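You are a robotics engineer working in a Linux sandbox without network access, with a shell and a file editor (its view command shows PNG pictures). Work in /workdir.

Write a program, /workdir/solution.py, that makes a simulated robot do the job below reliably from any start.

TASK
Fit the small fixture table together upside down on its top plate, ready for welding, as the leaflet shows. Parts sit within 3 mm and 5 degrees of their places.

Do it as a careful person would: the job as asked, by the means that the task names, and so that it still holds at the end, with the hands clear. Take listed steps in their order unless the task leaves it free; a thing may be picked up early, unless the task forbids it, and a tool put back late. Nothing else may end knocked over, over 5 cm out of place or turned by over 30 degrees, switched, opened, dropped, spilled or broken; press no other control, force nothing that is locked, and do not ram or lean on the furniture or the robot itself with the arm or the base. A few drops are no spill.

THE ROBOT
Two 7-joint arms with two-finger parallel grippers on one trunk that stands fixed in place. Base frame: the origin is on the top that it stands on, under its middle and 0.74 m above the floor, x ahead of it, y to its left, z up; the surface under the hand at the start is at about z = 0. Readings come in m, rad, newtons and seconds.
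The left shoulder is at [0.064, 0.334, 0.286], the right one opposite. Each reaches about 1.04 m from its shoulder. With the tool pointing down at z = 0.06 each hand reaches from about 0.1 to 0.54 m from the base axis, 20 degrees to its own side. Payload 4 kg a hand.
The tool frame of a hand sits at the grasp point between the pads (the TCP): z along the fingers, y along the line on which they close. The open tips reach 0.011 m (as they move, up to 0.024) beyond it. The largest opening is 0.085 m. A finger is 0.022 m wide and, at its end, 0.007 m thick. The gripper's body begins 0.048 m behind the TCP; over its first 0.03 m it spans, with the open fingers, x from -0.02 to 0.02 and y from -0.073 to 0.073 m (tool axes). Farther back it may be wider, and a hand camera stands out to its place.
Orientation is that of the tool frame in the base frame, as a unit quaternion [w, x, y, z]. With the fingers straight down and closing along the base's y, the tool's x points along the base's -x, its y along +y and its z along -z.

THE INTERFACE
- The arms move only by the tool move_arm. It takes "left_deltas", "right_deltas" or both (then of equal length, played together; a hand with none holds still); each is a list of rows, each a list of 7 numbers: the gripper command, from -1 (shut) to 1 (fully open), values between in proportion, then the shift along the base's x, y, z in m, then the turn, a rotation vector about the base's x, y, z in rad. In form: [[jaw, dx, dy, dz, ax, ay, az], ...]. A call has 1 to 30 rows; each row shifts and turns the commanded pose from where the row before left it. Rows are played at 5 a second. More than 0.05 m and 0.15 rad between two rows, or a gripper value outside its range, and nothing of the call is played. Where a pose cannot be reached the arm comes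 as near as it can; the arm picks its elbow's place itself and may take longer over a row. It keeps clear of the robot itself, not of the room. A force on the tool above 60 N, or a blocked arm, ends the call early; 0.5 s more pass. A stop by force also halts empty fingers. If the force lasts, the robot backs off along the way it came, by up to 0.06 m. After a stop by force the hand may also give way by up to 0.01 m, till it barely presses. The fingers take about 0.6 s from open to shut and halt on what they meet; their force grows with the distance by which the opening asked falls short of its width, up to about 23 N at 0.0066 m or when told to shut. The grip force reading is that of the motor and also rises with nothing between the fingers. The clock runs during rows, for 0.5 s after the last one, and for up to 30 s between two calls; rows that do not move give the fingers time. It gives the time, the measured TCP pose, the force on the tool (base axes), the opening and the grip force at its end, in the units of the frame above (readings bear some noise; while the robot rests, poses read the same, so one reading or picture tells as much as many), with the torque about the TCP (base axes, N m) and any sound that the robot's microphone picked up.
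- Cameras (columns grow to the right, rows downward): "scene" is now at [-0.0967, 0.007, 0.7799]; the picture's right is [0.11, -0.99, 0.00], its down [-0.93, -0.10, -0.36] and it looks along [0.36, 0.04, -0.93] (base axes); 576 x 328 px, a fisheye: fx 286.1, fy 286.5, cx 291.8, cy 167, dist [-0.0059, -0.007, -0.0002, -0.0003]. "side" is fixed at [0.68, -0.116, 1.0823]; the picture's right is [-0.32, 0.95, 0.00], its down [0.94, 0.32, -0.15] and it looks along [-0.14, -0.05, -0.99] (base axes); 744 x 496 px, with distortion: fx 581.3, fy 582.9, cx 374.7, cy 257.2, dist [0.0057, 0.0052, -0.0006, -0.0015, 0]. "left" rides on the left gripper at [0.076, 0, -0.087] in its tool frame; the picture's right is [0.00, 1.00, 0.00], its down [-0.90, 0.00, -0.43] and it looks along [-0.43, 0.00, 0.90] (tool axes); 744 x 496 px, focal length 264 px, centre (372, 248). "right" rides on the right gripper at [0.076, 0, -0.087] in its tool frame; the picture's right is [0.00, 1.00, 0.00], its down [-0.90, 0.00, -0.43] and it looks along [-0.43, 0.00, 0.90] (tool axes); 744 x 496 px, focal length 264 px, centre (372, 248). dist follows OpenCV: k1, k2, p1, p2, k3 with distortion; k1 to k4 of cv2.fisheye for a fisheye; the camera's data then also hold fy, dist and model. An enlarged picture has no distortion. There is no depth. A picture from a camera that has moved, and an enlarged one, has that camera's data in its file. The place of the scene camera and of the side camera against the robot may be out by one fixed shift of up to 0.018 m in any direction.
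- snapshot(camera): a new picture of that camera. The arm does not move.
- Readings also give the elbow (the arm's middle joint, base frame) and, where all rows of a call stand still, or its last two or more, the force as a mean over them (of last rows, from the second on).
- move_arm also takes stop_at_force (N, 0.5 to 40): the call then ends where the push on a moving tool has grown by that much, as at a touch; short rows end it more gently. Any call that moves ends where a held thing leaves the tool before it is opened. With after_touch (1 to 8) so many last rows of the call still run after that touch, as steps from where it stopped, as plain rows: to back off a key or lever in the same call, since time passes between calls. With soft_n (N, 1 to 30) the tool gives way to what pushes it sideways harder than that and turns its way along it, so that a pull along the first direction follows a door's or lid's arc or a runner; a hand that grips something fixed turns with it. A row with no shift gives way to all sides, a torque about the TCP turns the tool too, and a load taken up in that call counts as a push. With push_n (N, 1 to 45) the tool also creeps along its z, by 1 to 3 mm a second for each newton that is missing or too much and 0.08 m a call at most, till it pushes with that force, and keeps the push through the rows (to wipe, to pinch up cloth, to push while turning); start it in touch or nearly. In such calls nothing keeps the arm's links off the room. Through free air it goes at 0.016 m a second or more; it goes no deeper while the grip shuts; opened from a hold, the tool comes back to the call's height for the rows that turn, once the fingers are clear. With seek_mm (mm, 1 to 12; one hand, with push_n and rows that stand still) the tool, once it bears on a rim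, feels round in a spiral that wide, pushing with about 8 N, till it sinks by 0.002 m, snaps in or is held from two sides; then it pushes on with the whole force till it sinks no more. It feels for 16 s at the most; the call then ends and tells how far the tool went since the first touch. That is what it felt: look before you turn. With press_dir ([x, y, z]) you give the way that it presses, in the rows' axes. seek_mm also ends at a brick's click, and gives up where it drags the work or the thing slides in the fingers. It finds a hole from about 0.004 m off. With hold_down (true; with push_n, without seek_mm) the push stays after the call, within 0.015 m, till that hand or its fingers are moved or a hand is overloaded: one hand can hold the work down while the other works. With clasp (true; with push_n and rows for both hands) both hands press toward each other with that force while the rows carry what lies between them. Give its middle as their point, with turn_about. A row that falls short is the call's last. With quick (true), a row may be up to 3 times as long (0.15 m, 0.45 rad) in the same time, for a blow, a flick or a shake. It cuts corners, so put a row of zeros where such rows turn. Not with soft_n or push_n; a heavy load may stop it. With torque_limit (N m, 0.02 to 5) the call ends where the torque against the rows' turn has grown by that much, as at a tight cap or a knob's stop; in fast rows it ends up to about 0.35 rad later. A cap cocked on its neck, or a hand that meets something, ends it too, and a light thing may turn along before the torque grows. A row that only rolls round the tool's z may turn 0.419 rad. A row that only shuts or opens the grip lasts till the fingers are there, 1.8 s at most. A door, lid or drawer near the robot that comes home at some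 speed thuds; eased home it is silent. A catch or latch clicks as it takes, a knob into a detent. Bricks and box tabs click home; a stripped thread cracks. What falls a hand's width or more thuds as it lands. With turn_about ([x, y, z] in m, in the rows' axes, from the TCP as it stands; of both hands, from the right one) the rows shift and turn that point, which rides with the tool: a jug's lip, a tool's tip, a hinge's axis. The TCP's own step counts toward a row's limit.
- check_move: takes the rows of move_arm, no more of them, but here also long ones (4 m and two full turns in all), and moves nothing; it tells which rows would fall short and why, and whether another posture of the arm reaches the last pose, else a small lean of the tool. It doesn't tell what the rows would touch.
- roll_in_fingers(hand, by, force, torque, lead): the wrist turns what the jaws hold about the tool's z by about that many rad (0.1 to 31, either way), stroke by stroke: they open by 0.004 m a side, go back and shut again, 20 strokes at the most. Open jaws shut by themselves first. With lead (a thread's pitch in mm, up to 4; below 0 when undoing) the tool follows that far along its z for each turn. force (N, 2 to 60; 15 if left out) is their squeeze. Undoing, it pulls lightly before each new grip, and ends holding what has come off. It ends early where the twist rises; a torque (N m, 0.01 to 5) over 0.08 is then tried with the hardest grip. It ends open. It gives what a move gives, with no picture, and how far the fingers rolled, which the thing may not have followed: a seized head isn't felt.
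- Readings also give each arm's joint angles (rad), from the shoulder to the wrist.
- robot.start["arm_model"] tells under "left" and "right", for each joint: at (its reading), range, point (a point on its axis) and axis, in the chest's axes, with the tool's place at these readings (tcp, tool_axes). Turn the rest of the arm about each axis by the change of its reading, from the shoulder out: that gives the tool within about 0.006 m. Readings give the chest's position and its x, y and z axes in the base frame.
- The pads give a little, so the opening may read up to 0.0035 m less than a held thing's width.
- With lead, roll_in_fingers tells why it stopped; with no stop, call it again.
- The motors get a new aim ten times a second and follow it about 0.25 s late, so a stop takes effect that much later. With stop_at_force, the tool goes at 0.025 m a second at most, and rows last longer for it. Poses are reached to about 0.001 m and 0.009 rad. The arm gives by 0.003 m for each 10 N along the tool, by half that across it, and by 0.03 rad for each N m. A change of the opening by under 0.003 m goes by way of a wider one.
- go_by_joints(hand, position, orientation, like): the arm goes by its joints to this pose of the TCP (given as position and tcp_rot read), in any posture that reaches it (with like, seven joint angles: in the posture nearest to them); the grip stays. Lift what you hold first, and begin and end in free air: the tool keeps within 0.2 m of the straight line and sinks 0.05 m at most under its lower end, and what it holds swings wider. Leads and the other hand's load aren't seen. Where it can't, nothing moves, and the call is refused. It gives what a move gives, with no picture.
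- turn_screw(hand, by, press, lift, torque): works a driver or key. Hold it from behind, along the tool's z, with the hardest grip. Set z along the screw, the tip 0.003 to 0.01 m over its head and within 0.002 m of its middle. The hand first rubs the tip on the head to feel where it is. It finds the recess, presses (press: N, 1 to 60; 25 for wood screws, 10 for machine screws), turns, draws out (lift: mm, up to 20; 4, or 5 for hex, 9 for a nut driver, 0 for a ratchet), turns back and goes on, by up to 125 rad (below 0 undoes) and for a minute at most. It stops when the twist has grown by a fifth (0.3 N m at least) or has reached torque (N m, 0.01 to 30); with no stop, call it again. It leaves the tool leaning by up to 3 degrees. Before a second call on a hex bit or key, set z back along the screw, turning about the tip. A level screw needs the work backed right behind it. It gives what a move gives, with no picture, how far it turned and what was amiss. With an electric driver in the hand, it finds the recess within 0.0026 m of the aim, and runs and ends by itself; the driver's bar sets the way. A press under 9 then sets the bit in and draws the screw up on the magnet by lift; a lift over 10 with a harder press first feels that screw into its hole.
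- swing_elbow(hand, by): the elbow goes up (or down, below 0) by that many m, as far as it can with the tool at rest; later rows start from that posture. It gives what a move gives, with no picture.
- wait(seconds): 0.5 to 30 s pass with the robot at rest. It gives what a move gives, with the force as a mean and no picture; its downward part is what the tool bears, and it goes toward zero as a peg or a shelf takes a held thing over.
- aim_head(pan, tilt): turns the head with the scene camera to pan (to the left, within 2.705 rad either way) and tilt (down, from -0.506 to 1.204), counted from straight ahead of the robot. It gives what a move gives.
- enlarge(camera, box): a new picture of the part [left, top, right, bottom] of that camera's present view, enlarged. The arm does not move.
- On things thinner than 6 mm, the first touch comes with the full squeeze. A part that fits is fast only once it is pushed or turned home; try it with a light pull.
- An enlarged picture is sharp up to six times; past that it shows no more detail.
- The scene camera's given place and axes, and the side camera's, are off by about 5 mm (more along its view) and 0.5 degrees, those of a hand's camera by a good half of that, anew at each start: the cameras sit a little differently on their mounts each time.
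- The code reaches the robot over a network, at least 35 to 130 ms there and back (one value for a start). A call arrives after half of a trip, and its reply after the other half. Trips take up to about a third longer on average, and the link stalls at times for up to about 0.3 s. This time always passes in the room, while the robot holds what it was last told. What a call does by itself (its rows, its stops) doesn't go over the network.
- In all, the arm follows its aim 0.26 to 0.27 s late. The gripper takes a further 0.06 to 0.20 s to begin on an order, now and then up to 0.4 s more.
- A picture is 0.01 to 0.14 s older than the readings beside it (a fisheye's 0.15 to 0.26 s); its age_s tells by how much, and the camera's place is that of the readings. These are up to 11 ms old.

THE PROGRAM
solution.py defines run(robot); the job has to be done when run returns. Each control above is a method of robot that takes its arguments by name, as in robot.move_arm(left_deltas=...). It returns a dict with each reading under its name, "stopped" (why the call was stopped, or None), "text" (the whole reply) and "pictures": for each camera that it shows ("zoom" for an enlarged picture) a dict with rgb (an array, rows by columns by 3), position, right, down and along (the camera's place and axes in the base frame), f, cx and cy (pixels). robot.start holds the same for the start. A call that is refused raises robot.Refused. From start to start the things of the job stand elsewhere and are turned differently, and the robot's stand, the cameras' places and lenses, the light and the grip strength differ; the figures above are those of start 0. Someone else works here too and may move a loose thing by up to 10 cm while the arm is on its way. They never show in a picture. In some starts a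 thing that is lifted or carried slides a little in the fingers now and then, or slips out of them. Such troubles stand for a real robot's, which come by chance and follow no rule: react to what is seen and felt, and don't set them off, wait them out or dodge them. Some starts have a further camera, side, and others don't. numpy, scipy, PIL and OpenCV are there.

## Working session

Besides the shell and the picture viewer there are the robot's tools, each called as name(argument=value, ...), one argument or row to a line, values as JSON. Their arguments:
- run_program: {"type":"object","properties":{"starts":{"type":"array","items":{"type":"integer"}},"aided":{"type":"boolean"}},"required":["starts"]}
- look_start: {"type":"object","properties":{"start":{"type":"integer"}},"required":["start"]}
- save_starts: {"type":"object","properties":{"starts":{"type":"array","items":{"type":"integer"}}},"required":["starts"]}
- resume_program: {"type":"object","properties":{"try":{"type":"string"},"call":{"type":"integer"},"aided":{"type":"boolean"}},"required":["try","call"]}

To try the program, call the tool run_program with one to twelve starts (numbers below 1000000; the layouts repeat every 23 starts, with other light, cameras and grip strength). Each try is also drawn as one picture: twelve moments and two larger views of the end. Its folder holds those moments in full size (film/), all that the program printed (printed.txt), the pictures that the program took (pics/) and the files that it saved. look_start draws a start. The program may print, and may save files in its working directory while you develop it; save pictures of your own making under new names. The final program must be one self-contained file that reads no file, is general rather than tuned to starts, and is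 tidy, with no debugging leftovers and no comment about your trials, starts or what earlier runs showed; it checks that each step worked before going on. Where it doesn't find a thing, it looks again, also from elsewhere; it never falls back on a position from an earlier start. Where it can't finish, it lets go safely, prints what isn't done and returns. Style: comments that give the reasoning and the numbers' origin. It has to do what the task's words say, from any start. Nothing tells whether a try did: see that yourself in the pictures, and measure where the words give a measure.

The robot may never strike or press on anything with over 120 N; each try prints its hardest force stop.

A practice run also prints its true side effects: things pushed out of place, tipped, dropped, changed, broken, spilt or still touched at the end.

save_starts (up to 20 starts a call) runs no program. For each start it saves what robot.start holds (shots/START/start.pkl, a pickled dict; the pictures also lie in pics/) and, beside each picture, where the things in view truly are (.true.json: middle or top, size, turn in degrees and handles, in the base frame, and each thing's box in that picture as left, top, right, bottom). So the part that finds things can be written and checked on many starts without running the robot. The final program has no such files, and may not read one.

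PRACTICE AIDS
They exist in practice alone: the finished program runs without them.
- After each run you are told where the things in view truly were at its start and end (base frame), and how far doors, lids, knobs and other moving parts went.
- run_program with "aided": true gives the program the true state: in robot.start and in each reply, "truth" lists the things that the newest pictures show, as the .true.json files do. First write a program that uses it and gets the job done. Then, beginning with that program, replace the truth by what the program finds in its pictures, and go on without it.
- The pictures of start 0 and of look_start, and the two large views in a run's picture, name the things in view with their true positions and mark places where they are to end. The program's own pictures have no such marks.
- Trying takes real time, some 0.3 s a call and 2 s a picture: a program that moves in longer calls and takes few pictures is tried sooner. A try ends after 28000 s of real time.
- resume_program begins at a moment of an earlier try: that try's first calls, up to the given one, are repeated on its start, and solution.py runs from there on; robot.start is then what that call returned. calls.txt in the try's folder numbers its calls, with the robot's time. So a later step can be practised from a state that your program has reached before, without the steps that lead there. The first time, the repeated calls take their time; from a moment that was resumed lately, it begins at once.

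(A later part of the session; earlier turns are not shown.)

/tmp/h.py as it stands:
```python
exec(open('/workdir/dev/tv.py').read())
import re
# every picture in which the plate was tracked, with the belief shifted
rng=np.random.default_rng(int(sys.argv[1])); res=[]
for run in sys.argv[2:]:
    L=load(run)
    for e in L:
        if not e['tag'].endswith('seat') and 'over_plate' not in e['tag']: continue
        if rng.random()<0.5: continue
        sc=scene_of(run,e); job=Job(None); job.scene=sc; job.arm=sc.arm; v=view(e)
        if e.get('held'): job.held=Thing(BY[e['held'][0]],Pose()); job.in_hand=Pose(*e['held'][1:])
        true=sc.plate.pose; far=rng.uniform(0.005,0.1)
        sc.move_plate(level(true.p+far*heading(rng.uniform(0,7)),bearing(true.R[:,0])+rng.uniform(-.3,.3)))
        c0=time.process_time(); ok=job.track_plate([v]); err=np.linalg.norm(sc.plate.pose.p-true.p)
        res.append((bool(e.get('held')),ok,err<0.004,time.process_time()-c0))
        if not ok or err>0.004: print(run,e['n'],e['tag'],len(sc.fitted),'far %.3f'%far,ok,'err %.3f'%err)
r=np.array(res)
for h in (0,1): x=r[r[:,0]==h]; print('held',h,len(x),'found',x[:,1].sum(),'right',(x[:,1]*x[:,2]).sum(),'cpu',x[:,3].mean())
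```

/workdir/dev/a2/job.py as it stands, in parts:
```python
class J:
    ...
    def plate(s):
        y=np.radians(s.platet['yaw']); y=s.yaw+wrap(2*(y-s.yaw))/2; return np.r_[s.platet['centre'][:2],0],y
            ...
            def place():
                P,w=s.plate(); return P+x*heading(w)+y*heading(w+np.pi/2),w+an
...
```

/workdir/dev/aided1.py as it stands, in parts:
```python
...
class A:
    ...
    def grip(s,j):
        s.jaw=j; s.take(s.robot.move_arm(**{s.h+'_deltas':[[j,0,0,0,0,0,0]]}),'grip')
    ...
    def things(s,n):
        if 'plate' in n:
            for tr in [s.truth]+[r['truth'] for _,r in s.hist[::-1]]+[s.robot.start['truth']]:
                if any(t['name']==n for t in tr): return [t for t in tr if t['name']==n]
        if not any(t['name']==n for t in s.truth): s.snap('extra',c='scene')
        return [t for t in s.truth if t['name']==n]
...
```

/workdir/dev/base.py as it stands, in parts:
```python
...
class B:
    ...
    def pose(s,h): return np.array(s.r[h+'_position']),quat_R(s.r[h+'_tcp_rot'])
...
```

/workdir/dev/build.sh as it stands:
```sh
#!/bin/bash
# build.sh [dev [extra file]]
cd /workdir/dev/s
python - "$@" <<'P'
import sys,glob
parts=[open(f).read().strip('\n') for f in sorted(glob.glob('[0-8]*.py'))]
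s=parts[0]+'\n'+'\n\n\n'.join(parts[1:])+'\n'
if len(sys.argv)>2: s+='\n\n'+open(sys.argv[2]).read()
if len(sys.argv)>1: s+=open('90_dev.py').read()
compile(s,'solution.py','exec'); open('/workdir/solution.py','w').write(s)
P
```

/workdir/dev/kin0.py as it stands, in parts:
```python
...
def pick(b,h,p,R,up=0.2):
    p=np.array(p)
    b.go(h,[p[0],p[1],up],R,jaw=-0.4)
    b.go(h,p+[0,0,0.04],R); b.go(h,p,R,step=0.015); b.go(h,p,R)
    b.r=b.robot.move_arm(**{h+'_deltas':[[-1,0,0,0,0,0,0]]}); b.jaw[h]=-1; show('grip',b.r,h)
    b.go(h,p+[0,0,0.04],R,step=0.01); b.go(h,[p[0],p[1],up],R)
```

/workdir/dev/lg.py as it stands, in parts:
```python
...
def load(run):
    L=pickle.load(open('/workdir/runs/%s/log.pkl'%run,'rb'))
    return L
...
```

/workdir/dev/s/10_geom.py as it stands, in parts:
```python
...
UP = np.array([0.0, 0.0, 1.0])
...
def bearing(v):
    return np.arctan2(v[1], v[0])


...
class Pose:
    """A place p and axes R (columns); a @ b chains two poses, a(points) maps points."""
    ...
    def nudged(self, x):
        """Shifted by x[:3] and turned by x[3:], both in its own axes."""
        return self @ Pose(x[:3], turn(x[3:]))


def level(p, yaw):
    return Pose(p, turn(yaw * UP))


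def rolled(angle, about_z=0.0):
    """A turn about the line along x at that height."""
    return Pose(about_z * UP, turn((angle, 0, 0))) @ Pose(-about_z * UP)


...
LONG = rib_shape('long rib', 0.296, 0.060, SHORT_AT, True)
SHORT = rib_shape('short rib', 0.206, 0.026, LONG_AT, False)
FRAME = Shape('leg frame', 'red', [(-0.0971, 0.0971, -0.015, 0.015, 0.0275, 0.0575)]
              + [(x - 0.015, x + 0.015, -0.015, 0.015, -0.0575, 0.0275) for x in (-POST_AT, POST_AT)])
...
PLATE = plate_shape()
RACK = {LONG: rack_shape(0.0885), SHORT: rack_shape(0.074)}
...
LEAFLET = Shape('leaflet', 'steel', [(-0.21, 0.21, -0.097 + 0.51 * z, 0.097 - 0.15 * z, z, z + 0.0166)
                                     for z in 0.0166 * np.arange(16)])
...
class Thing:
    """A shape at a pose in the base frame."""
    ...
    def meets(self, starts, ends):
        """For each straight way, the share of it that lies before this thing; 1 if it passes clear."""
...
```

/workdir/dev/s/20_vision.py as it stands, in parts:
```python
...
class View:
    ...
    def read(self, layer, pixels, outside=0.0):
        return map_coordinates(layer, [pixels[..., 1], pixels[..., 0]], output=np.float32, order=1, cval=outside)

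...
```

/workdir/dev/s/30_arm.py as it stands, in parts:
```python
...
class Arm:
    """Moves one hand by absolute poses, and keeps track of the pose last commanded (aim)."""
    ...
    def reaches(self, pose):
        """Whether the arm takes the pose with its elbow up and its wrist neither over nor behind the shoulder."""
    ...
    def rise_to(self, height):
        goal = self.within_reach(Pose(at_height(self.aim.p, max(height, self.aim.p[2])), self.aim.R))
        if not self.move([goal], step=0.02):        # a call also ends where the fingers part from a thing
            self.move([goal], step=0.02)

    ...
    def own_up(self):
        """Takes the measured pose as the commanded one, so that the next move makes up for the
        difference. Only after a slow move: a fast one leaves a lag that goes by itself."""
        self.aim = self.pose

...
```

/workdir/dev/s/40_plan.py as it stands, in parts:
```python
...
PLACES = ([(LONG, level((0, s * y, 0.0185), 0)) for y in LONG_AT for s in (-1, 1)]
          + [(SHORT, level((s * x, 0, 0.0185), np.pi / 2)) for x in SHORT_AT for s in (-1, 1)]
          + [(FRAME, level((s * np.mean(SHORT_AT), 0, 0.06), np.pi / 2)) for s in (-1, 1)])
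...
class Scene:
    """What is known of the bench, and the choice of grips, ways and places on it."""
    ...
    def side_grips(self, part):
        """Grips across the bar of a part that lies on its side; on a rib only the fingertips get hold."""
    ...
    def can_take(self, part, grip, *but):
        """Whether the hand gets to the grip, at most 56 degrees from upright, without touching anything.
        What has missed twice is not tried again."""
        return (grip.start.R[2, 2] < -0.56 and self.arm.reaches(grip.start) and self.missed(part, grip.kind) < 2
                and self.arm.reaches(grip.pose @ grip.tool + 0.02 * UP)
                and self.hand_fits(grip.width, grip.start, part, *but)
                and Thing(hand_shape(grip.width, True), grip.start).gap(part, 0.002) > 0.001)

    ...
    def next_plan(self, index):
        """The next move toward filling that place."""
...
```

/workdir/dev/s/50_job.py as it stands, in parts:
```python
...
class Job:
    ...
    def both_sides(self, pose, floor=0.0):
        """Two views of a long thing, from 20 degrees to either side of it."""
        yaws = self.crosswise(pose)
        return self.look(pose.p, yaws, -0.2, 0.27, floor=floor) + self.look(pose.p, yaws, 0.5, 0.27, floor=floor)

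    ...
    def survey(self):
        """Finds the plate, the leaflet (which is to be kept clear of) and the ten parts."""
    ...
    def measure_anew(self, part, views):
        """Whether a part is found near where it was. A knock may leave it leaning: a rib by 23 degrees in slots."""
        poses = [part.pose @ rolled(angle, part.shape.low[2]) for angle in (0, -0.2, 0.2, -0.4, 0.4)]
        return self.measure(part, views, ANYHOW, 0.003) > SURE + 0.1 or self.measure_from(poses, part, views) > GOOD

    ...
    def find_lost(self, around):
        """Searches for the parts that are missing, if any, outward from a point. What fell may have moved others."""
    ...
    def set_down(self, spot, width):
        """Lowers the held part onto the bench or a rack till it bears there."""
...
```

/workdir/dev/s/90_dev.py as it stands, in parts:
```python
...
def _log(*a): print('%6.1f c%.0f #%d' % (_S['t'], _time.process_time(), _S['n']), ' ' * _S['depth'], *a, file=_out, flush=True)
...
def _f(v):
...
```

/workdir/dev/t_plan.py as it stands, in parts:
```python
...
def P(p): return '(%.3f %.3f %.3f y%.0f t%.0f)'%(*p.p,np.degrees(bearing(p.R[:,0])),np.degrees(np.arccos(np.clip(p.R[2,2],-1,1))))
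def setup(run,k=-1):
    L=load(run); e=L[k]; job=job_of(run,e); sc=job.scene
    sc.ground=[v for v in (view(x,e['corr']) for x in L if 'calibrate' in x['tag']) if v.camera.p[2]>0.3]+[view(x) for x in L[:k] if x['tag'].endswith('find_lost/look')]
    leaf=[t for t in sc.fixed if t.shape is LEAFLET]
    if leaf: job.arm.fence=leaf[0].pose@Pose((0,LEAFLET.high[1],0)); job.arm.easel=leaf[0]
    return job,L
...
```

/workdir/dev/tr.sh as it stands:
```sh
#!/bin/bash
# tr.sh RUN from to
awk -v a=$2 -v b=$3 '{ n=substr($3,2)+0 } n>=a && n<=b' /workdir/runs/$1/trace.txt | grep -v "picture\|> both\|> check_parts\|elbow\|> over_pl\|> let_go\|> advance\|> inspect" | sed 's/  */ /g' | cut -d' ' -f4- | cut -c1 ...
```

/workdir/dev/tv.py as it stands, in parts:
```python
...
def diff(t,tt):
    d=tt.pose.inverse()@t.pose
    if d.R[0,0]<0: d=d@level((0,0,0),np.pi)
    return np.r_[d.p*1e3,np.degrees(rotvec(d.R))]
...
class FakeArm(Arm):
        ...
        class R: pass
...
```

run_program(
  starts=[57,60,72,74,75,78],
  aided=true,
)

```text
start 57: the program ran to its end; ended at 482 s after 362 calls; force stops 0; side effects: none; picture: runs/041_start57/film.png
truly, at the start (base frame, m): long rib middle [0.817, 0.175, 0.024], turned -90.0 degrees; short rib middle [0.217, 0.135, 0.024], turned -90.0 degrees; long rib middle [0.772, 0.175, 0.024], turned -90.0 degrees; short rib middle [0.172, 0.135, 0.024], turned -90.0 degrees; long rib middle [0.727, 0.175, 0.024], turned -90.0 degrees; short rib middle [0.127, 0.135, 0.024], turned -90.0 degrees; long rib middle [0.682, 0.175, 0.024], turned -90.0 degrees; short rib middle [0.082, 0.135, 0.024], turned -90.0 degrees; red leg frame middle [0.642, 0.19, 0.058], turned 89.0 degrees; red leg frame middle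 [0.239, 0.303, 0.058], turned 13.0 degrees; leaflet middle [0.565, -0.142, 0.133], turned -174.0 degrees; slotted top plate middle [0.45, 0.135, 0.003], turned -180.0 degrees
truly, at the end (base frame, m): long rib middle [0.45, 0.227, 0.021], turned -180.0 degrees; short rib middle [0.348, 0.135, 0.021], turned -90.0 degrees; long rib middle [0.45, 0.043, 0.021], turned 0.0 degrees; short rib middle [0.551, 0.135, 0.021], turned -90.0 degrees; long rib middle [0.45, 0.191, 0.021], turned 0.0 degrees; short rib middle [0.313, 0.135, 0.021], turned -90.0 degrees; long rib middle [0.45, 0.078, 0.021], turned 0.0 degrees; short rib middle [0.587, 0.135, 0.021], turned -90.0 degrees; red leg frame middle [0.33, 0.134, 0.063], turned 90.0 degrees; red leg frame middle [0.569, 0.134, 0.063], turned -90.0 degrees; slotted top plate middle [0.45, 0.135, 0.003], turned -180.0 degrees; leaflet middle [0.565, -0.142, 0.133], turned -174.0 degrees
All ten parts are seen at their places.

start 60: the program ran to its end; ended at 536 s after 395 calls; force stops 0; side effects: none; picture: runs/041_start60/film.png
truly, at the start (base frame, m): long rib middle [0.817, 0.175, 0.024], turned -90.0 degrees; short rib middle [0.217, 0.135, 0.024], turned -90.0 degrees; long rib middle [0.772, 0.175, 0.024], turned -90.0 degrees; short rib middle [0.172, 0.135, 0.024], turned -90.0 degrees; long rib middle [0.727, 0.175, 0.024], turned -90.0 degrees; short rib middle [0.127, 0.135, 0.024], turned -90.0 degrees; long rib middle [0.682, 0.175, 0.024], turned -90.0 degrees; short rib middle [0.082, 0.135, 0.024], turned -90.0 degrees; red leg frame middle [0.546, 0.324, 0.058], turned 148.0 degrees; red leg frame middle [0.332, 0.328, 0.058], turned 164.0 degrees; leaflet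 middle [0.578, -0.115, 0.133], turned -172.0 degrees; slotted top plate middle [0.45, 0.135, 0.003], turned -180.0 degrees
truly, at the end (base frame, m): long rib middle [0.45, 0.227, 0.021], turned 180.0 degrees; short rib middle [0.349, 0.135, 0.021], turned -90.0 degrees; long rib middle [0.45, 0.043, 0.021], turned 0.0 degrees; short rib middle [0.551, 0.135, 0.021], turned -90.0 degrees; long rib middle [0.45, 0.192, 0.021], turned 0.0 degrees; short rib middle [0.313, 0.135, 0.021], turned -90.0 degrees; long rib middle [0.45, 0.079, 0.021], turned 0.0 degrees; short rib middle [0.587, 0.135, 0.021], turned -90.0 degrees; red leg frame middle [0.332, 0.135, 0.063], turned 90.0 degrees; red leg frame middle [0.569, 0.135, 0.063], turned 90.0 degrees; slotted top plate middle [0.45, 0.135, 0.003], turned -180.0 degrees; leaflet middle [0.578, -0.115, 0.133], turned -172.0 degrees
All ten parts are seen at their places.

start 72: the program ran to its end; ended at 449 s after 335 calls; force stops 0; side effects: none; picture: runs/041_start72/film.png
truly, at the start (base frame, m): long rib middle [0.817, 0.175, 0.024], turned -90.0 degrees; short rib middle [0.217, 0.135, 0.024], turned -90.0 degrees; long rib middle [0.772, 0.175, 0.024], turned -90.0 degrees; short rib middle [0.172, 0.135, 0.024], turned -90.0 degrees; long rib middle [0.727, 0.175, 0.024], turned -90.0 degrees; short rib middle [0.127, 0.135, 0.024], turned -90.0 degrees; long rib middle [0.682, 0.175, 0.024], turned -90.0 degrees; short rib middle [0.082, 0.135, 0.024], turned -90.0 degrees; red leg frame middle [0.558, 0.319, 0.058], turned 13.0 degrees; red leg frame middle [0.321, 0.323, 0.058], turned 18.0 degrees; leaflet middle [0.477, -0.129, 0.133], turned 177.0 degrees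; slotted top plate middle [0.45, 0.135, 0.003], turned -180.0 degrees
truly, at the end (base frame, m): long rib middle [0.45, 0.227, 0.021], turned -180.0 degrees; short rib middle [0.349, 0.135, 0.021], turned -90.0 degrees; long rib middle [0.45, 0.043, 0.021], turned 0.0 degrees; short rib middle [0.552, 0.135, 0.021], turned -90.0 degrees; long rib middle [0.45, 0.192, 0.021], turned 0.0 degrees; short rib middle [0.313, 0.135, 0.021], turned -90.0 degrees; long rib middle [0.45, 0.079, 0.021], turned 0.0 degrees; short rib middle [0.587, 0.135, 0.021], turned -90.0 degrees; red leg frame middle [0.331, 0.135, 0.063], turned -90.0 degrees; red leg frame middle [0.569, 0.136, 0.063], turned -90.0 degrees; slotted top plate middle [0.45, 0.135, 0.003], turned 180.0 degrees; leaflet middle [0.477, -0.129, 0.133], turned 177.0 degrees
All ten parts are seen at their places.

start 74: the program ran to its end; ended at 466 s after 353 calls; force stops 0; side effects: none; picture: runs/041_start74/film.png
truly, at the start (base frame, m): long rib middle [0.817, 0.175, 0.024], turned -90.0 degrees; short rib middle [0.217, 0.135, 0.024], turned -90.0 degrees; long rib middle [0.772, 0.175, 0.024], turned -90.0 degrees; short rib middle [0.172, 0.135, 0.024], turned -90.0 degrees; long rib middle [0.727, 0.175, 0.024], turned -90.0 degrees; short rib middle [0.127, 0.135, 0.024], turned -90.0 degrees; long rib middle [0.682, 0.175, 0.024], turned -90.0 degrees; short rib middle [0.082, 0.135, 0.024], turned -90.0 degrees; red leg frame middle [0.556, 0.289, 0.058], turned -12.0 degrees; red leg frame middle [0.311, 0.312, 0.058], turned -29.0 degrees; leaflet middle [0.526, -0.116, 0.133], turned -173.0 degrees; slotted top plate middle [0.45, 0.135, 0.003],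 turned -180.0 degrees
truly, at the end (base frame, m): long rib middle [0.45, 0.227, 0.021], turned 180.0 degrees; short rib middle [0.349, 0.135, 0.021], turned -90.0 degrees; long rib middle [0.45, 0.043, 0.021], turned 0.0 degrees; short rib middle [0.552, 0.135, 0.021], turned -90.0 degrees; long rib middle [0.45, 0.192, 0.021], turned 0.0 degrees; short rib middle [0.313, 0.135, 0.021], turned -90.0 degrees; long rib middle [0.45, 0.078, 0.021], turned 0.0 degrees; short rib middle [0.587, 0.135, 0.021], turned -90.0 degrees; red leg frame middle [0.332, 0.135, 0.063], turned -90.0 degrees; red leg frame middle [0.569, 0.136, 0.063], turned -90.0 degrees; slotted top plate middle [0.45, 0.135, 0.003], turned -180.0 degrees; leaflet middle [0.526, -0.116, 0.133], turned -173.0 degrees
All ten parts are seen at their places.

start 75: the program ran to its end; ended at 866 s after 601 calls; force stops 0; side effects: none; picture: runs/041_start75/film.png
truly, at the start (base frame, m): long rib middle [0.817, 0.175, 0.024], turned -90.0 degrees; short rib middle [0.217, 0.135, 0.024], turned -90.0 degrees; long rib middle [0.772, 0.175, 0.024], turned -90.0 degrees; short rib middle [0.172, 0.135, 0.024], turned -90.0 degrees; long rib middle [0.727, 0.175, 0.024], turned -90.0 degrees; short rib middle [0.127, 0.135, 0.024], turned -90.0 degrees; long rib middle [0.682, 0.175, 0.024], turned -90.0 degrees; short rib middle [0.082, 0.135, 0.024], turned -90.0 degrees; red leg frame middle [0.538, 0.317, 0.058], turned 158.0 degrees; red leg frame middle [0.276, 0.301, 0.058], turned -164.0 degrees; leaflet middle [0.492, -0.154, 0.133], turned -171.0 degrees; slotted top plate middle [0.45, 0.135, 0.003], turned -180.0 degrees
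truly, at the end (base frame, m): long rib middle [0.45, 0.227, 0.021], turned -180.0 degrees; short rib middle [0.349, 0.135, 0.021], turned -90.0 degrees; long rib middle [0.45, 0.043, 0.021], turned 0.0 degrees; short rib middle [0.587, 0.135, 0.021], turned 90.0 degrees; long rib middle [0.45, 0.191, 0.021], turned 0.0 degrees; short rib middle [0.552, 0.135, 0.021], turned -90.0 degrees; long rib middle [0.45, 0.079, 0.021], turned 0.0 degrees; short rib middle [0.313, 0.135, 0.021], turned -90.0 degrees; red leg frame middle [0.331, 0.136, 0.063], turned 90.0 degrees; red leg frame middle [0.57, 0.136, 0.063], turned -90.0 degrees; slotted top plate middle [0.45, 0.135, 0.003], turned -180.0 degrees; leaflet middle [0.492, -0.154, 0.133], turned -171.0 degrees
All ten parts are seen at their places.

start 78: the program ran to its end; ended at 445 s after 338 calls; force stops 0; side effects: none; picture: runs/041_start78/film.png
truly, at the start (base frame, m): long rib middle [0.817, 0.175, 0.024], turned -90.0 degrees; short rib middle [0.217, 0.135, 0.024], turned -90.0 degrees; long rib middle [0.772, 0.175, 0.024], turned -90.0 degrees; short rib middle [0.172, 0.135, 0.024], turned -90.0 degrees; long rib middle [0.727, 0.175, 0.024], turned -90.0 degrees; short rib middle [0.127, 0.135, 0.024], turned -90.0 degrees; long rib middle [0.682, 0.175, 0.024], turned -90.0 degrees; short rib middle [0.082, 0.135, 0.024], turned -90.0 degrees; red leg frame middle [0.55, 0.298, 0.058], turned 171.0 degrees; red leg frame middle [0.24, 0.33, 0.058], turned 169.0 degrees; leaflet middle [0.546, -0.158, 0.133], turned -174.0 degrees; slotted top plate middle [0.45, 0.135, 0.003], turned -180.0 degrees
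truly, at the end (base frame, m): long rib middle [0.45, 0.227, 0.021], turned 180.0 degrees; short rib middle [0.349, 0.135, 0.021], turned -90.0 degrees; long rib middle [0.45, 0.043, 0.021], turned 0.0 degrees; short rib middle [0.552, 0.135, 0.021], turned -90.0 degrees; long rib middle [0.45, 0.192, 0.021], turned 0.0 degrees; short rib middle [0.313, 0.135, 0.021], turned -90.0 degrees; long rib middle [0.45, 0.078, 0.021], turned 0.0 degrees; short rib middle [0.587, 0.135, 0.021], turned -90.0 degrees; red leg frame middle [0.331, 0.136, 0.063], turned 90.0 degrees; red leg frame middle [0.57, 0.135, 0.063], turned 90.0 degrees; slotted top plate middle [0.45, 0.135, 0.003], turned 180.0 degrees; leaflet middle [0.546, -0.158, 0.133], turned -174.0 degrees
All ten parts are seen at their places.
```

```bash
cd /workdir; awk '$2>345 && $2<445 {printf "%s:%s:%s ", $1,$2,substr($4,1,5)}' runs/040_start57/calls.txt; echo; grep -c "! advance" runs/041_*/trace.txt; ls dev/*.py | tr '\n' ' '
```

```text
256:345.7:move_ 257:346.8:wait 258:346.9:snaps 259:348.4:check 260:350.2:move_ 261:352.6:move_ 262:353.6:move_ 263:354.9:move_ 264:355.1:check 265:357.1:move_ 266:358.7:move_ 267:358.7:check 268:360.3:move_ 269:361.4:wait 270:361.5:snaps 271:362.0:check 272:365.2:move_ 273:366.2:wait 274:366.3:snaps 275:366.5:check 276:372.9:move_ 277:375.7:swing 278:376.8:wait 279:376.8:snaps 280:386.5:check 281:392.2:move_ 282:393.3:wait 283:393.4:snaps 284:393.5:check 285:399.2:move_ 286:400.3:wait 287:400.3:snaps 288:400.8:check 289:404.6:move_ 290:407.4:move_ 291:408.2:move_ 292:409.7:move_ 293:411.3:move_ 294:412.5:move_ 295:412.6:check 296:415.8:move_ 297:416.9:wait 298:417.0:snaps 299:417.1:check 300:422.8:move_ 301:424.9:swing 302:425.9:wait 303:426.0:snaps 304:426.5:check 305:430.2:move_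 306:432.6:move_ 307:433.9:move_ 308:435.2:move_ 309:436.5:move_ 310:437.9:move_ 311:439.3:move_ 312:440.6:move_ 313:440.7:check 314:443.7:move_ 315:444.7:wait 316:444.8:snaps 
runs/041_start57/trace.txt:0
runs/041_start60/trace.txt:1
runs/041_start72/trace.txt:0
runs/041_start74/trace.txt:0
runs/041_start75/trace.txt:3
runs/041_start78/trace.txt:0
dev/aided1.py dev/base.py dev/brief.py dev/ed.py dev/final_v1.py dev/hook_corner.py dev/hook_drop.py dev/hook_fric.py dev/hook_head.py dev/hook_move.py dev/ins.py dev/kin0.py dev/lg.py dev/mont.py dev/pf0.py dev/show.py dev/showz.py dev/t_case.py dev/t_case2.py dev/t_drag.py dev/t_fallen.py dev/t_fallen2.py dev/t_fr.py dev/t_leaf.py dev/t_leaf2.py dev/t_leaf3.py dev/t_plan.py dev/t_stand.py dev/t_stress.py dev/t_stress2.py dev/tv.py dev/x_seek.py 
```

```bash
cd /workdir; cat > dev/mk_resume.py <<'E'
exec(open('/workdir/dev/t_plan.py').read().split("if __name__")[0])
job,L=setup('041_start57',-1); sc=job.scene
def lv(p): return 'level((%.4f, %.4f, %.4f), %.4f)'%(*p.p,bearing(p.R[:,0]))
leaf=[t for t in sc.fixed if t.shape is LEAFLET][0]
idx=[i for i in range(8) if np.linalg.norm(sc.place(i).p[:2]-[0.587,0.135])>0.01]
open('/workdir/dev/hook_resume.py','w').write(f'''def survey(self):
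    arm = self.arm = Arm(self.robot, 'left'); arm.correction = np.array({job.arm.correction.tolist()})
    sc = self.scene = Scene(arm, Thing(PLATE, {lv(sc.plate.pose)}))
    arm.easel = Thing(LEAFLET, {lv(leaf.pose)}); sc.fixed.append(arm.easel); arm.fence = arm.easel.pose @ Pose((0, LEAFLET.high[1], 0))
    sc.racks = {{LONG: Thing(RACK[LONG], {lv(sc.racks[LONG].pose)}), SHORT: Thing(RACK[SHORT], {lv(sc.racks[SHORT].pose)})}}
    sc.fitted = {{i: Thing(PLACES[i][0], sc.place(i)) for i in {idx}}}
    sc.loose = [Thing(FRAME, level((0.552, 0.327, 0.0575), 0)), Thing(FRAME, level((0.239, 0.303, 0.0575), np.radians(13)))]
Job.survey = survey
''')
E
python dev/mk_resume.py; dev/build.sh dev /workdir/dev/hook_resume.py
```

```text
(no output)
```

resume_program(
  try="040_start57",
  call=266,
  aided=true,
)

```text
start 57: the program ran to its end; ended at 507 s after 117 calls; force stops 0; side effects: none; picture: runs/042_start57/film.png
truly, at the start (base frame, m): long rib middle [0.817, 0.175, 0.024], turned -90.0 degrees; short rib middle [0.217, 0.135, 0.024], turned -90.0 degrees; long rib middle [0.772, 0.175, 0.024], turned -90.0 degrees; short rib middle [0.172, 0.135, 0.024], turned -90.0 degrees; long rib middle [0.727, 0.175, 0.024], turned -90.0 degrees; short rib middle [0.127, 0.135, 0.024], turned -90.0 degrees; long rib middle [0.682, 0.175, 0.024], turned -90.0 degrees; short rib middle [0.082, 0.135, 0.024], turned -90.0 degrees; red leg frame middle [0.642, 0.19, 0.058], turned 89.0 degrees; red leg frame middle [0.239, 0.303, 0.058], turned 13.0 degrees; leaflet middle [0.565, -0.142, 0.133], turned -174.0 degrees; slotted top plate middle [0.45, 0.135, 0.003], turned -180.0 degrees
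truly, at the end (base frame, m): long rib middle [0.45, 0.227, 0.021], turned -180.0 degrees; short rib middle [0.348, 0.135, 0.021], turned -90.0 degrees; long rib middle [0.45, 0.043, 0.021], turned 0.0 degrees; short rib middle [0.552, 0.135, 0.021], turned -90.0 degrees; long rib middle [0.45, 0.192, 0.021], turned 0.0 degrees; short rib middle [0.313, 0.135, 0.021], turned -90.0 degrees; long rib middle [0.45, 0.078, 0.021], turned 0.0 degrees; short rib middle [0.587, 0.135, 0.021], turned -90.0 degrees; red leg frame middle [0.331, 0.135, 0.063], turned 90.0 degrees; red leg frame middle [0.569, 0.136, 0.063], turned -90.0 degrees; slotted top plate middle [0.45, 0.135, 0.003], turned -180.0 degrees; leaflet middle [0.565, -0.142, 0.133], turned -174.0 degrees
All ten parts are seen at their places.
```

```bash
cd /workdir; dev/tr.sh 042_start57 0 40 160 | grep -v "rest error\|track_pl\|look_down" | head -30; python - <<'E'
import pickle
H=pickle.load(open('/workdir/runs/042_start57/hist.pkl','rb')); last=None
for i,(n,st,r) in enumerate(H[:45]):
    c=[(t['centre'],t['yaw'],t['tilt']) for t in r.get('truth') or [] if t['name']=='short rib' and (t['centre'][0]<0.3 or t['centre'][2]>0.03)]
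    if c and c!=last: print(i+1,st[-1],c,r.get('left_opening')); last=c
E
```

```text
#0 > survey
#0 < survey ['le', 'le'] ['leaflet@(0.5637 -0.1423 0.0000 y-174.4 t0)vs truth [ 1.3 0.2 -133. ] yaw -0.4 tilt 0.0/0'] [-3. 2.1 -0.4 -1.1 2.7 -2.7]
#0 > assemble
#0 > find_lost [0.322 0.128 0.195]
#1 CHECK every row is in reach
#4 > add_fallen short rib . [0.322 0.128 0.000]
#4 < rough_poses x3 
#5 CHECK every row is in reach
#9 CHECK every row is in reach
#12 < lie_of 0.87 short rib@(0.1612 0.1352 0.0200 y89.5 t90) vs truth [-1.2 0.2 -0. ] yaw 0.5 tilt 90.0/90 cpu 9.3
#12 < note short rib@(0.1612 0.1352 0.0200 y89.5 t90) loose
#12 < add_fallen short rib@(0.1612 0.1352 0.0200 y89.5 t90) cpu 9.8
#12 < next_plan PLAN short rib@(0.1612 0.1352 0.0200 y89.5 t90) [top cost 7.00 tool-tilt 50 roll -50] goal (0.5866 0.1365 0.0213 y-89.8 t0) cpu 0.1
#20 < measure 0.94 leg frame@(0.2382 0.3047 0.0575 y12.6 t0) vs truth [-0.4 1.8 -0.5] yaw -0.4 tilt 0.0/0 0.95 0.92 0.98
#20 < measure_anew True short rib@(0.1611 0.1353 0.0200 y89.6 t90) vs truth [-1.3 0.1 -0. ] yaw 0.6 tilt 90.0/90
#20 < inspect True cpu 2.9
#20 > pick short rib@(0.1611 0.1353 0.0200 y89.6 t90) [top cost 7.00 tool-tilt 50 roll -50]
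#23 move ['stop_at_force'] pos-aim [ 1.3 0.6 -1.5] z 31.7 F [ 0.4 -0.2 -0.2] o 30.4 
#29 < pick True vs truth [-0.6 14.4 11.7] yaw -0.5 tilt 49.9/52
#29 > seat (0.1370 0.0000 0.0185 y-90.0 t0) False
#29 > hover (0.1370 0.0000 0.0185 y-90.0 t0)
#33 < hover True 
#33 > grip_anew (0.1370 0.0000 0.0185 y-90.0 t0)
#36 move ['stop_at_force'] pos-aim [ 1.1 0.4 30.7] z 97.0 F [-0.1 0.5 -2.4] o 4.2 stopped in row 6 (left hand): the force 
#40 < grip_anew None vs truth [-1.3 -0. 0.5] yaw -0.2 tilt 0.2/0
#40 > hover (0.1370 0.0000 0.0185 y-90.0 t0)
1 travel [([0.161, 0.134, 0.02], -91.0, 90)] None
24 pick [([0.158, 0.134, 0.021], -90.0, 88)] 0.0246
25 pick [([0.151, 0.135, 0.022], -91.0, 83)] 0.0186
26 pick [([0.148, 0.135, 0.02], -91.0, 90)] 0.0277
27 pick [([0.139, 0.135, 0.024], -90.0, 69)] 0.0074
28 pick [([0.139, 0.135, 0.024], -90.0, 65)] 0.005
29 pick [([0.141, 0.135, 0.042], -90.0, 52)] 0.0042
31 travel [([0.587, 0.135, 0.081], -90.0, 2)] 0.0042
32 hover [([0.587, 0.134, 0.082], -90.0, 2)] 0.0042
35 travel [([0.577, 0.124, 0.076], -90.0, 1)] 0.0042
36 grip_anew [([0.576, 0.124, 0.057], -90.0, 2)] 0.0042
37 grip_anew [([0.576, 0.124, 0.057], -90.0, 0)] 0.0081
39 grip_anew [([0.577, 0.124, 0.057], -90.0, 0)] 0.004
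40 grip_anew [([0.576, 0.124, 0.092], -90.0, 0)] 0.004
42 travel [([0.587, 0.134, 0.102], -90.0, 0)] 0.004
```

resume_program(
  try="040_start57",
  call=287,
  aided=true,
)

```text
start 57: the program ran to its end; ended at 601 s after 147 calls; force stops 0; side effects: none; picture: runs/043_start57/film.png
truly, at the start (base frame, m): long rib middle [0.817, 0.175, 0.024], turned -90.0 degrees; short rib middle [0.217, 0.135, 0.024], turned -90.0 degrees; long rib middle [0.772, 0.175, 0.024], turned -90.0 degrees; short rib middle [0.172, 0.135, 0.024], turned -90.0 degrees; long rib middle [0.727, 0.175, 0.024], turned -90.0 degrees; short rib middle [0.127, 0.135, 0.024], turned -90.0 degrees; long rib middle [0.682, 0.175, 0.024], turned -90.0 degrees; short rib middle [0.082, 0.135, 0.024], turned -90.0 degrees; red leg frame middle [0.642, 0.19, 0.058], turned 89.0 degrees; red leg frame middle [0.239, 0.303, 0.058], turned 13.0 degrees; leaflet middle [0.565, -0.142, 0.133], turned -174.0 degrees; slotted top plate middle [0.45, 0.135, 0.003], turned -180.0 degrees
truly, at the end (base frame, m): long rib middle [0.45, 0.227, 0.021], turned -180.0 degrees; short rib middle [0.348, 0.135, 0.021], turned -90.0 degrees; long rib middle [0.45, 0.043, 0.021], turned 0.0 degrees; short rib middle [0.552, 0.135, 0.021], turned -90.0 degrees; long rib middle [0.45, 0.191, 0.021], turned 0.0 degrees; short rib middle [0.313, 0.135, 0.021], turned -90.0 degrees; long rib middle [0.45, 0.078, 0.021], turned 0.0 degrees; short rib middle [0.587, 0.135, 0.021], turned -90.0 degrees; red leg frame middle [0.331, 0.134, 0.063], turned 90.0 degrees; red leg frame middle [0.57, 0.135, 0.063], turned -90.0 degrees; slotted top plate middle [0.45, 0.135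, 0.003], turned -180.0 degrees; leaflet middle [0.565, -0.142, 0.133], turned -174.0 degrees
All ten parts are seen at their places.
```

```bash
cd /workdir; dev/tr.sh 043_start57 0 70 160 | grep -v "rest error\|track_pl\|look_down\|CHECK\|survey\|rough\|hover\|< note\|lie_of" | head -24; cat > dev/ribtrace.py <<'E'
import pickle,sys
H=pickle.load(open('/workdir/runs/%s/hist.pkl'%sys.argv[1],'rb')); last=None
for i,(n,st,r) in enumerate(H[:int(sys.argv[2])]):
    c=[(t['centre'],t['yaw'],t['tilt']) for t in r.get('truth') or [] if t['name']=='short rib' and t['centre'][0]<0.3]
    if c and c!=last: print(i+1,st[-1],c,r.get('left_opening')); last=c
E
python dev/ribtrace.py 043_start57 60
```

```text
#0 > assemble
#0 > find_lost [0.330 0.129 0.200]
#4 > add_fallen short rib . [0.330 0.129 0.000]
#12 < add_fallen short rib@(0.1612 0.1352 0.0200 y89.5 t90) cpu 9.5
#12 < next_plan PLAN short rib@(0.1612 0.1352 0.0200 y89.5 t90) [top cost 7.00 tool-tilt 50 roll -50] goal (0.5871 0.1362 0.0213 y-89.8 t0) cpu 0.1
#20 < measure 0.94 leg frame@(0.2381 0.3046 0.0574 y12.7 t0) vs truth [-0.5 1.8 -0.6] yaw -0.3 tilt 0.0/0 0.95 0.91 0.99
#20 < measure_anew True short rib@(0.1612 0.1354 0.0200 y89.5 t90) vs truth [-1.4 0.2 -0. ] yaw 0.5 tilt 90.0/90
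#20 < inspect True cpu 3.1
#20 > pick short rib@(0.1612 0.1354 0.0200 y89.5 t90) [top cost 7.00 tool-tilt 50 roll -50]
#23 move ['stop_at_force'] pos-aim [ 0.2 0.6 -0.7] z 32.5 F [-0.3 -0.8 -0.3] o 30.4 
#28 ! pick Dropped() 
#28 ! advance Dropped() [([0.348, 0.135, 0.021], -90.0, 0), ([0.552, 0.135, 0.021], -90.0, 0), ([0.313, 0.135, 0.021], -90.0, 0), ([0.141, 0.135, 0.02], -90.0, 
#29 > find_lost [0.173 0.127 0.106]
#33 > add_fallen short rib . [0.173 0.127 0.000]
#41 < add_fallen short rib@(0.1403 0.1361 0.0200 y90.0 t90) cpu 10.0
#41 < next_plan PLAN short rib@(0.1403 0.1361 0.0200 y90.0 t90) [top cost 7.00 tool-tilt 50 roll -50] goal (0.5864 0.1361 0.0212 y-90.0 t0) cpu 0.0
#49 < measure 0.95 leg frame@(0.2383 0.3048 0.0577 y12.6 t0) vs truth [-0.3 1.9 -0.3] yaw -0.4 tilt 0.1/0 0.96 0.95 0.97
#49 < measure_anew True short rib@(0.1405 0.1363 0.0200 y90.0 t90) vs truth [-1.3 -0.5 -0. ] yaw 0.0 tilt 90.0/90
#49 < inspect True cpu 3.0
#49 > pick short rib@(0.1405 0.1363 0.0200 y90.0 t90) [top cost 7.00 tool-tilt 50 roll -50]
#52 move ['stop_at_force'] pos-aim [ 0.5 -0.4 0.5] z 33.7 F [-0. -0.3 0.2] o 29.5 
#58 < pick True vs truth [-0.5 10.6 8.7] yaw -0.1 tilt 49.6/50
#58 > seat (0.1370 0.0000 0.0185 y-90.0 t0) False
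#62 > grip_anew (0.1370 0.0000 0.0185 y-90.0 t0)
1 travel [([0.161, 0.134, 0.02], -91.0, 90)] None
24 pick [([0.159, 0.134, 0.021], -91.0, 88)] 0.0246
25 pick [([0.152, 0.135, 0.022], -91.0, 82)] 0.0186
26 pick [([0.149, 0.135, 0.02], -91.0, 90)] 0.0279
27 pick [([0.14, 0.135, 0.022], -90.0, 80)] 0.0074
28 pick [([0.141, 0.135, 0.02], -90.0, 90)] 0.0004
53 pick [([0.135, 0.135, 0.02], -90.0, 89)] 0.0246
54 pick [([0.13, 0.135, 0.023], -90.0, 80)] 0.0189
55 pick [([0.127, 0.135, 0.024], -90.0, 74)] 0.0138
56 pick [([0.122, 0.135, 0.027], -90.0, 65)] 0.0084
57 pick [([0.121, 0.135, 0.028], -90.0, 58)] 0.0047
58 pick [([0.123, 0.136, 0.046], -90.0, 50)] 0.0039
```

```bash
cd /workdir; cat > /tmp/sc.py <<'E'
import pickle,glob,os,numpy as np
for f in sorted(glob.glob('/workdir/runs/0[234]*/hist.pkl')):
    run=f.split('/')[-2]
    if run<'027': continue
    H=pickle.load(open(f,'rb')); i=0
    while i<len(H):
        j=i
        while j<len(H) and H[j][1][-1:]==['pick'] and H[j][0]=='move_arm': j+=1
        if j-i>=6:
            side='left' if abs(H[i][2]['left_opening']-0.085)>0.01 else 'right'
            o=[H[k][2][side+'_opening']*1e3 for k in range(i,j)]
            if 28<o[0]<32 and (o[-1]<2 or max(np.diff(o))>1): print(run,i+1,np.round(o,1),[l[:60] for k in range(i,j) for l in H[k][2]['text'].split('\n') if 'left the' in l or 'sound' in l])
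        i=max(j,i+1)
E
python /tmp/sc.py
```

```text
027_start27 384 [29.1 24.6 18.3 13.7  7.7  0. ] []
028_start39 244 [30.3 38.8 19.4 13.6  7.6  4.   4. ] []
037_start16 396 [30.4 24.7 18.9 14.   8.4  3.9  0.1] ['stopped in row 3 (left hand): the held thing left the tool; ']
037_start31 173 [30.4 24.4 19.7 13.6  7.2  0. ] []
037_start31 202 [30.7 24.2 19.5 14.   8.8  0. ] []
042_start57 23 [30.4 24.6 18.6 27.7  7.4  5.   4.2] []
043_start57 23 [30.4 24.6 18.6 27.9  7.4  0.4] []
```

```bash
cd /workdir; cat > dev/t_near.py <<'E'
exec(open('/workdir/dev/t_plan.py').read().split("if __name__")[0])
job,L=setup('042_start57',3); sc=job.scene; sc.loose=[p for p in sc.loose if p.shape is FRAME]
idx=min(set(range(10))-set(sc.fitted))
if len(sys.argv)>1: exec(sys.argv[1])
def drop(x,y,yaw,side):
    """lowest resting plane"""
    rib=Thing(SHORT,level((x,y,0.0),np.radians(yaw))@rolled(side*np.pi/2)); shape=SHORT
    face=np.array([(a,0,z) for (x0,x1),_,(z0,z1) in shape.boxes for a in np.arange(x0+0.0015,x1,0.003) for z in np.linspace(z0+0.0015,z1-0.0015,6)])
    above=rib.pose(face)+0.03*UP; free=np.min([o.meets(above,above*(1,1,0)) for o in sc.things()],axis=0); h=0.03*(1-free)
    T=np.column_stack([np.ones(len(face)),face[:,0],face[:,2]]); s=linprog([1,0,0.002],A_ub=-T,b_ub=-h,bounds=(None,None)).x
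    rib.pose=(rib.pose+(s[0]+0.002)*UP).nudged([0,0,0,-side*np.arctan(s[2]),0,side*np.arctan(s[1])]); return rib
for x,y,yaw in [(0.115,0.135,90),(0.1,0.135,90),(0.085,0.135,90),(0.07,0.135,90),(0.055,0.135,90),(0.035,0.135,90),(0.06,0.141,58),(0.06,0.13,115),(0.08,0.15,75),(0.08,0.12,105),(0.085,0.16,90)]:
    for side in (1,-1):
        rib=drop(x,y,yaw,side); sc.loose.append(rib); pl=sc.next_plan(idx); gs=list(sc.side_grips(rib))
        print(P(rib.pose),'top->%+.0f'%rib.pose.R[0,2],'reach',sum(sc.arm.reaches(g.start) for g in gs),'take',sum(sc.can_take(rib,g) for g in gs),pl and '%s %.1f w%.0f tip%.0f'%(pl.grip.kind,pl.grip.cost,pl.grip.width*1e3,np.degrees(np.arccos(min(1,pl.grip.pose.R[:,2]@rib.pose.R[:,2])))),flush=True); sc.loose.pop()
E
OMP_NUM_THREADS=1 timeout 550 python dev/t_near.py
```

```text
(0.115 0.135 0.020 y90 t90) top->+1 reach 28 take 20 top 7.0 w30 tip40
(0.115 0.135 0.020 y90 t90) top->-1 reach 28 take 8 side 1.8 w44 tip0
(0.100 0.135 0.020 y90 t90) top->+1 reach 20 take 20 top 7.0 w30 tip40
(0.100 0.135 0.020 y90 t90) top->-1 reach 20 take 4 side 1.8 w44 tip0
(0.085 0.135 0.020 y90 t90) top->+1 reach 20 take 20 side 1.8 w44 tip0
(0.085 0.135 0.020 y90 t90) top->-1 reach 20 take 4 side 1.8 w44 tip0
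(0.070 0.135 0.020 y90 t90) top->+1 reach 12 take 12 side 2.8 w44 tip6
(0.070 0.135 0.020 y90 t90) top->-1 reach 12 take 0 None
(0.055 0.135 0.014 y90 t57) top->+1 reach 28 take 3 side 2.8 w41 tip6
(0.055 0.135 0.014 y90 t124) top->-1 reach 28 take 0 None
(0.035 0.135 0.002 y90 t90) top->+1 reach 4 take 0 None
(0.035 0.135 0.002 y90 t90) top->-1 reach 4 take 0 None
(0.060 0.141 0.013 y58 t90) top->+1 reach 12 take 0 None
(0.060 0.141 0.013 y58 t89) top->-1 reach 12 take 0 None
(0.060 0.130 0.013 y115 t90) top->+1 reach 4 take 0 None
(0.060 0.130 0.013 y115 t90) top->-1 reach 0 take 0 None
(0.080 0.150 0.020 y75 t90) top->+1 reach 12 take 12 side 2.8 w44 tip6
(0.080 0.150 0.020 y75 t90) top->-1 reach 12 take 0 None
(0.080 0.120 0.020 y105 t90) top->+1 reach 24 take 20 side 1.8 w44 tip0
(0.080 0.120 0.020 y105 t90) top->-1 reach 24 take 4 side 1.8 w44 tip0
(0.085 0.160 0.020 y90 t90) top->+1 reach 12 take 12 side 1.8 w44 tip0
(0.085 0.160 0.020 y90 t90) top->-1 reach 12 take 4 side 1.8 w44 tip0
```

```bash
cd /workdir; cat > dev/hook_near.py <<'E'
def assemble(self):
    sc, arm = self.scene, self.arm
    def rib():
        self.find_lost(np.array([0.2, 0.14, 0])); return next(p for p in sc.loose if p.shape is SHORT)
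    def flat(x, y, z, yaw, side=1): return level((x, y, z), np.radians(yaw)) @ rolled(side * np.pi / 2)
    def lean(g): return abs(g.tool.R[0, 2])
    mid = flat(0.17, 0.135, 0.02, 90)
    for goal, least in ((flat(0.085, 0.135, 0.02, 90), 0), (mid, 0), (flat(0.082, 0.15, 0.02, 80), 0), (mid, 0), (flat(0.25, -0.1, 0.002, 90), 0), (flat(0.24, -0.1, 0.002, 60), 0.29), (mid, 0.19)):
        for _ in range(2):
            part = rib(); self.measure_anew(part, self.both_sides(part.pose))
            plan = sc.plan(part, [g for g in sc.side_grips(part) if lean(g) >= least], [goal])
            _log('TEST', _f(plan), plan and lean(plan.grip))
            if not plan: break
            try:
                ok = self.pick(part, plan.grip); _log('TEST picked', ok, arm.opening)
                if ok: self.set_down(plan.goal, plan.grip.width); break
            except Dropped:
                _log('TEST dropped'); self.held = None; arm.own_up(); arm.rise_to(arm.aim.p[2] + 0.06)
Job.assemble = assemble
E
cat dev/hook_resume.py dev/hook_near.py > /tmp/h.py; dev/build.sh dev /tmp/h.py
```

```text
(no output)
```

resume_program(
  try="040_start57",
  call=266,
  aided=true,
)

```text
start 57: the program ran to its end; ended at 595 s after 149 calls; force stops 0; side effects: none; picture: runs/044_start57/film.png
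truly, at the start (base frame, m): long rib middle [0.817, 0.175, 0.024], turned -90.0 degrees; short rib middle [0.217, 0.135, 0.024], turned -90.0 degrees; long rib middle [0.772, 0.175, 0.024], turned -90.0 degrees; short rib middle [0.172, 0.135, 0.024], turned -90.0 degrees; long rib middle [0.727, 0.175, 0.024], turned -90.0 degrees; short rib middle [0.127, 0.135, 0.024], turned -90.0 degrees; long rib middle [0.682, 0.175, 0.024], turned -90.0 degrees; short rib middle [0.082, 0.135, 0.024], turned -90.0 degrees; red leg frame middle [0.642, 0.19, 0.058], turned 89.0 degrees; red leg frame middle [0.239, 0.303, 0.058], turned 13.0 degrees; leaflet middle [0.565, -0.142, 0.133], turned -174.0 degrees; slotted top plate middle [0.45, 0.135, 0.003], turned -180.0 degrees
truly, at the end (base frame, m): long rib middle [0.45, 0.227, 0.021], turned -180.0 degrees; short rib middle [0.348, 0.135, 0.021], turned -90.0 degrees; long rib middle [0.45, 0.043, 0.021], turned 0.0 degrees; short rib middle [0.552, 0.135, 0.021], turned -90.0 degrees; long rib middle [0.45, 0.192, 0.021], turned 0.0 degrees; short rib middle [0.313, 0.135, 0.021], turned -90.0 degrees; long rib middle [0.45, 0.078, 0.021], turned 0.0 degrees; short rib middle [0.249, -0.102, 0.002], turned -90.0 degrees; red leg frame middle [0.551, 0.327, 0.058], turned 180.0 degrees; red leg frame middle [0.239, 0.303, 0.058], turned 13.0 degrees; leaflet middle [0.565, -0.142, 0.133], turned -174.0 degrees; slotted top plate middle [0.45, 0.135, 0.003], turned -180.0 degrees
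All ten parts are seen at their places.
```

```bash
cd /workdir; grep "TEST\|< pick" runs/044_start57/trace.txt | sed 's/  */ /g' | cut -d' ' -f3- | cut -c1-170; python - <<'E'
import pickle
H=pickle.load(open('/workdir/runs/044_start57/hist.pkl','rb'))
print([(i+1,r['left_opening']) for i,(n,st,r) in enumerate(H) if st[-1]=='pick' and n=='move_arm' and r['left_opening']<0.0425])
E
```

```text
c15 #20 TEST PLAN short rib@(0.1614 0.1351 0.0200 y89.5 t90) [side cost 1.80 tool-tilt 17 roll -90] goal (0.0850 0.1350 0.0200 y-90.0 t90) 0.29552020666133955
c15 #27 < pick False None
c15 #27 TEST picked False 0.0441
c18 #35 TEST PLAN short rib@(0.1627 0.1354 0.0200 y88.8 t90) [side cost 1.80 tool-tilt 17 roll -90] goal (0.0850 0.1350 0.0200 y-90.0 t90) 0.29552020666133955
c18 #42 < pick False None
c18 #42 TEST picked False 0.044
c21 #50 TEST PLAN short rib@(0.1639 0.1354 0.0200 y88.6 t90) [side cost 1.80 tool-tilt 17 roll -90] goal (0.1700 0.1350 0.0200 y-90.0 t90) 0.29552020666133955
c21 #57 < pick False None
c21 #57 TEST picked False 0.0439
c22 #65 TEST PLAN short rib@(0.1649 0.1353 0.0200 y88.3 t90) [side cost 1.80 tool-tilt 17 roll -90] goal (0.1700 0.1350 0.0200 y-90.0 t90) 0.29552020666133955
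c22 #72 < pick False None
c22 #72 TEST picked False 0.0439
c25 #80 TEST None None
c27 #89 TEST PLAN short rib@(0.1647 0.1353 0.0200 y88.3 t90) [side cost 1.80 tool-tilt 17 roll -90] goal (0.1700 0.1350 0.0200 y-90.0 t90) 0.29552020666133955
c27 #96 < pick False None
c27 #96 TEST picked False 0.0439
c30 #104 TEST PLAN short rib@(0.1645 0.1353 0.0200 y88.3 t90) [side cost 1.80 tool-tilt 17 roll -90] goal (0.1700 0.1350 0.0200 y-90.0 t90) 0.29552020666133955
c30 #111 < pick False None
c30 #111 TEST picked False 0.0442
c33 #119 TEST PLAN short rib@(0.1661 0.1346 0.0200 y87.5 t90) [side cost 2.00 tool-tilt 11 roll -79] goal (0.2500 -0.1000 0.0020 y-90.0 t90) 0.0
c33 #125 < pick True vs truth [-0.8 0.1 1. ] yaw -0.4 tilt 101.2/90
c33 #125 TEST picked True 0.0361
c34 #139 TEST None None
c35 #148 TEST None None
[(25, 0.0405), (40, 0.0406), (55, 0.0406), (70, 0.0403), (94, 0.0406), (109, 0.0405), (124, 0.0361), (125, 0.0361)]
```

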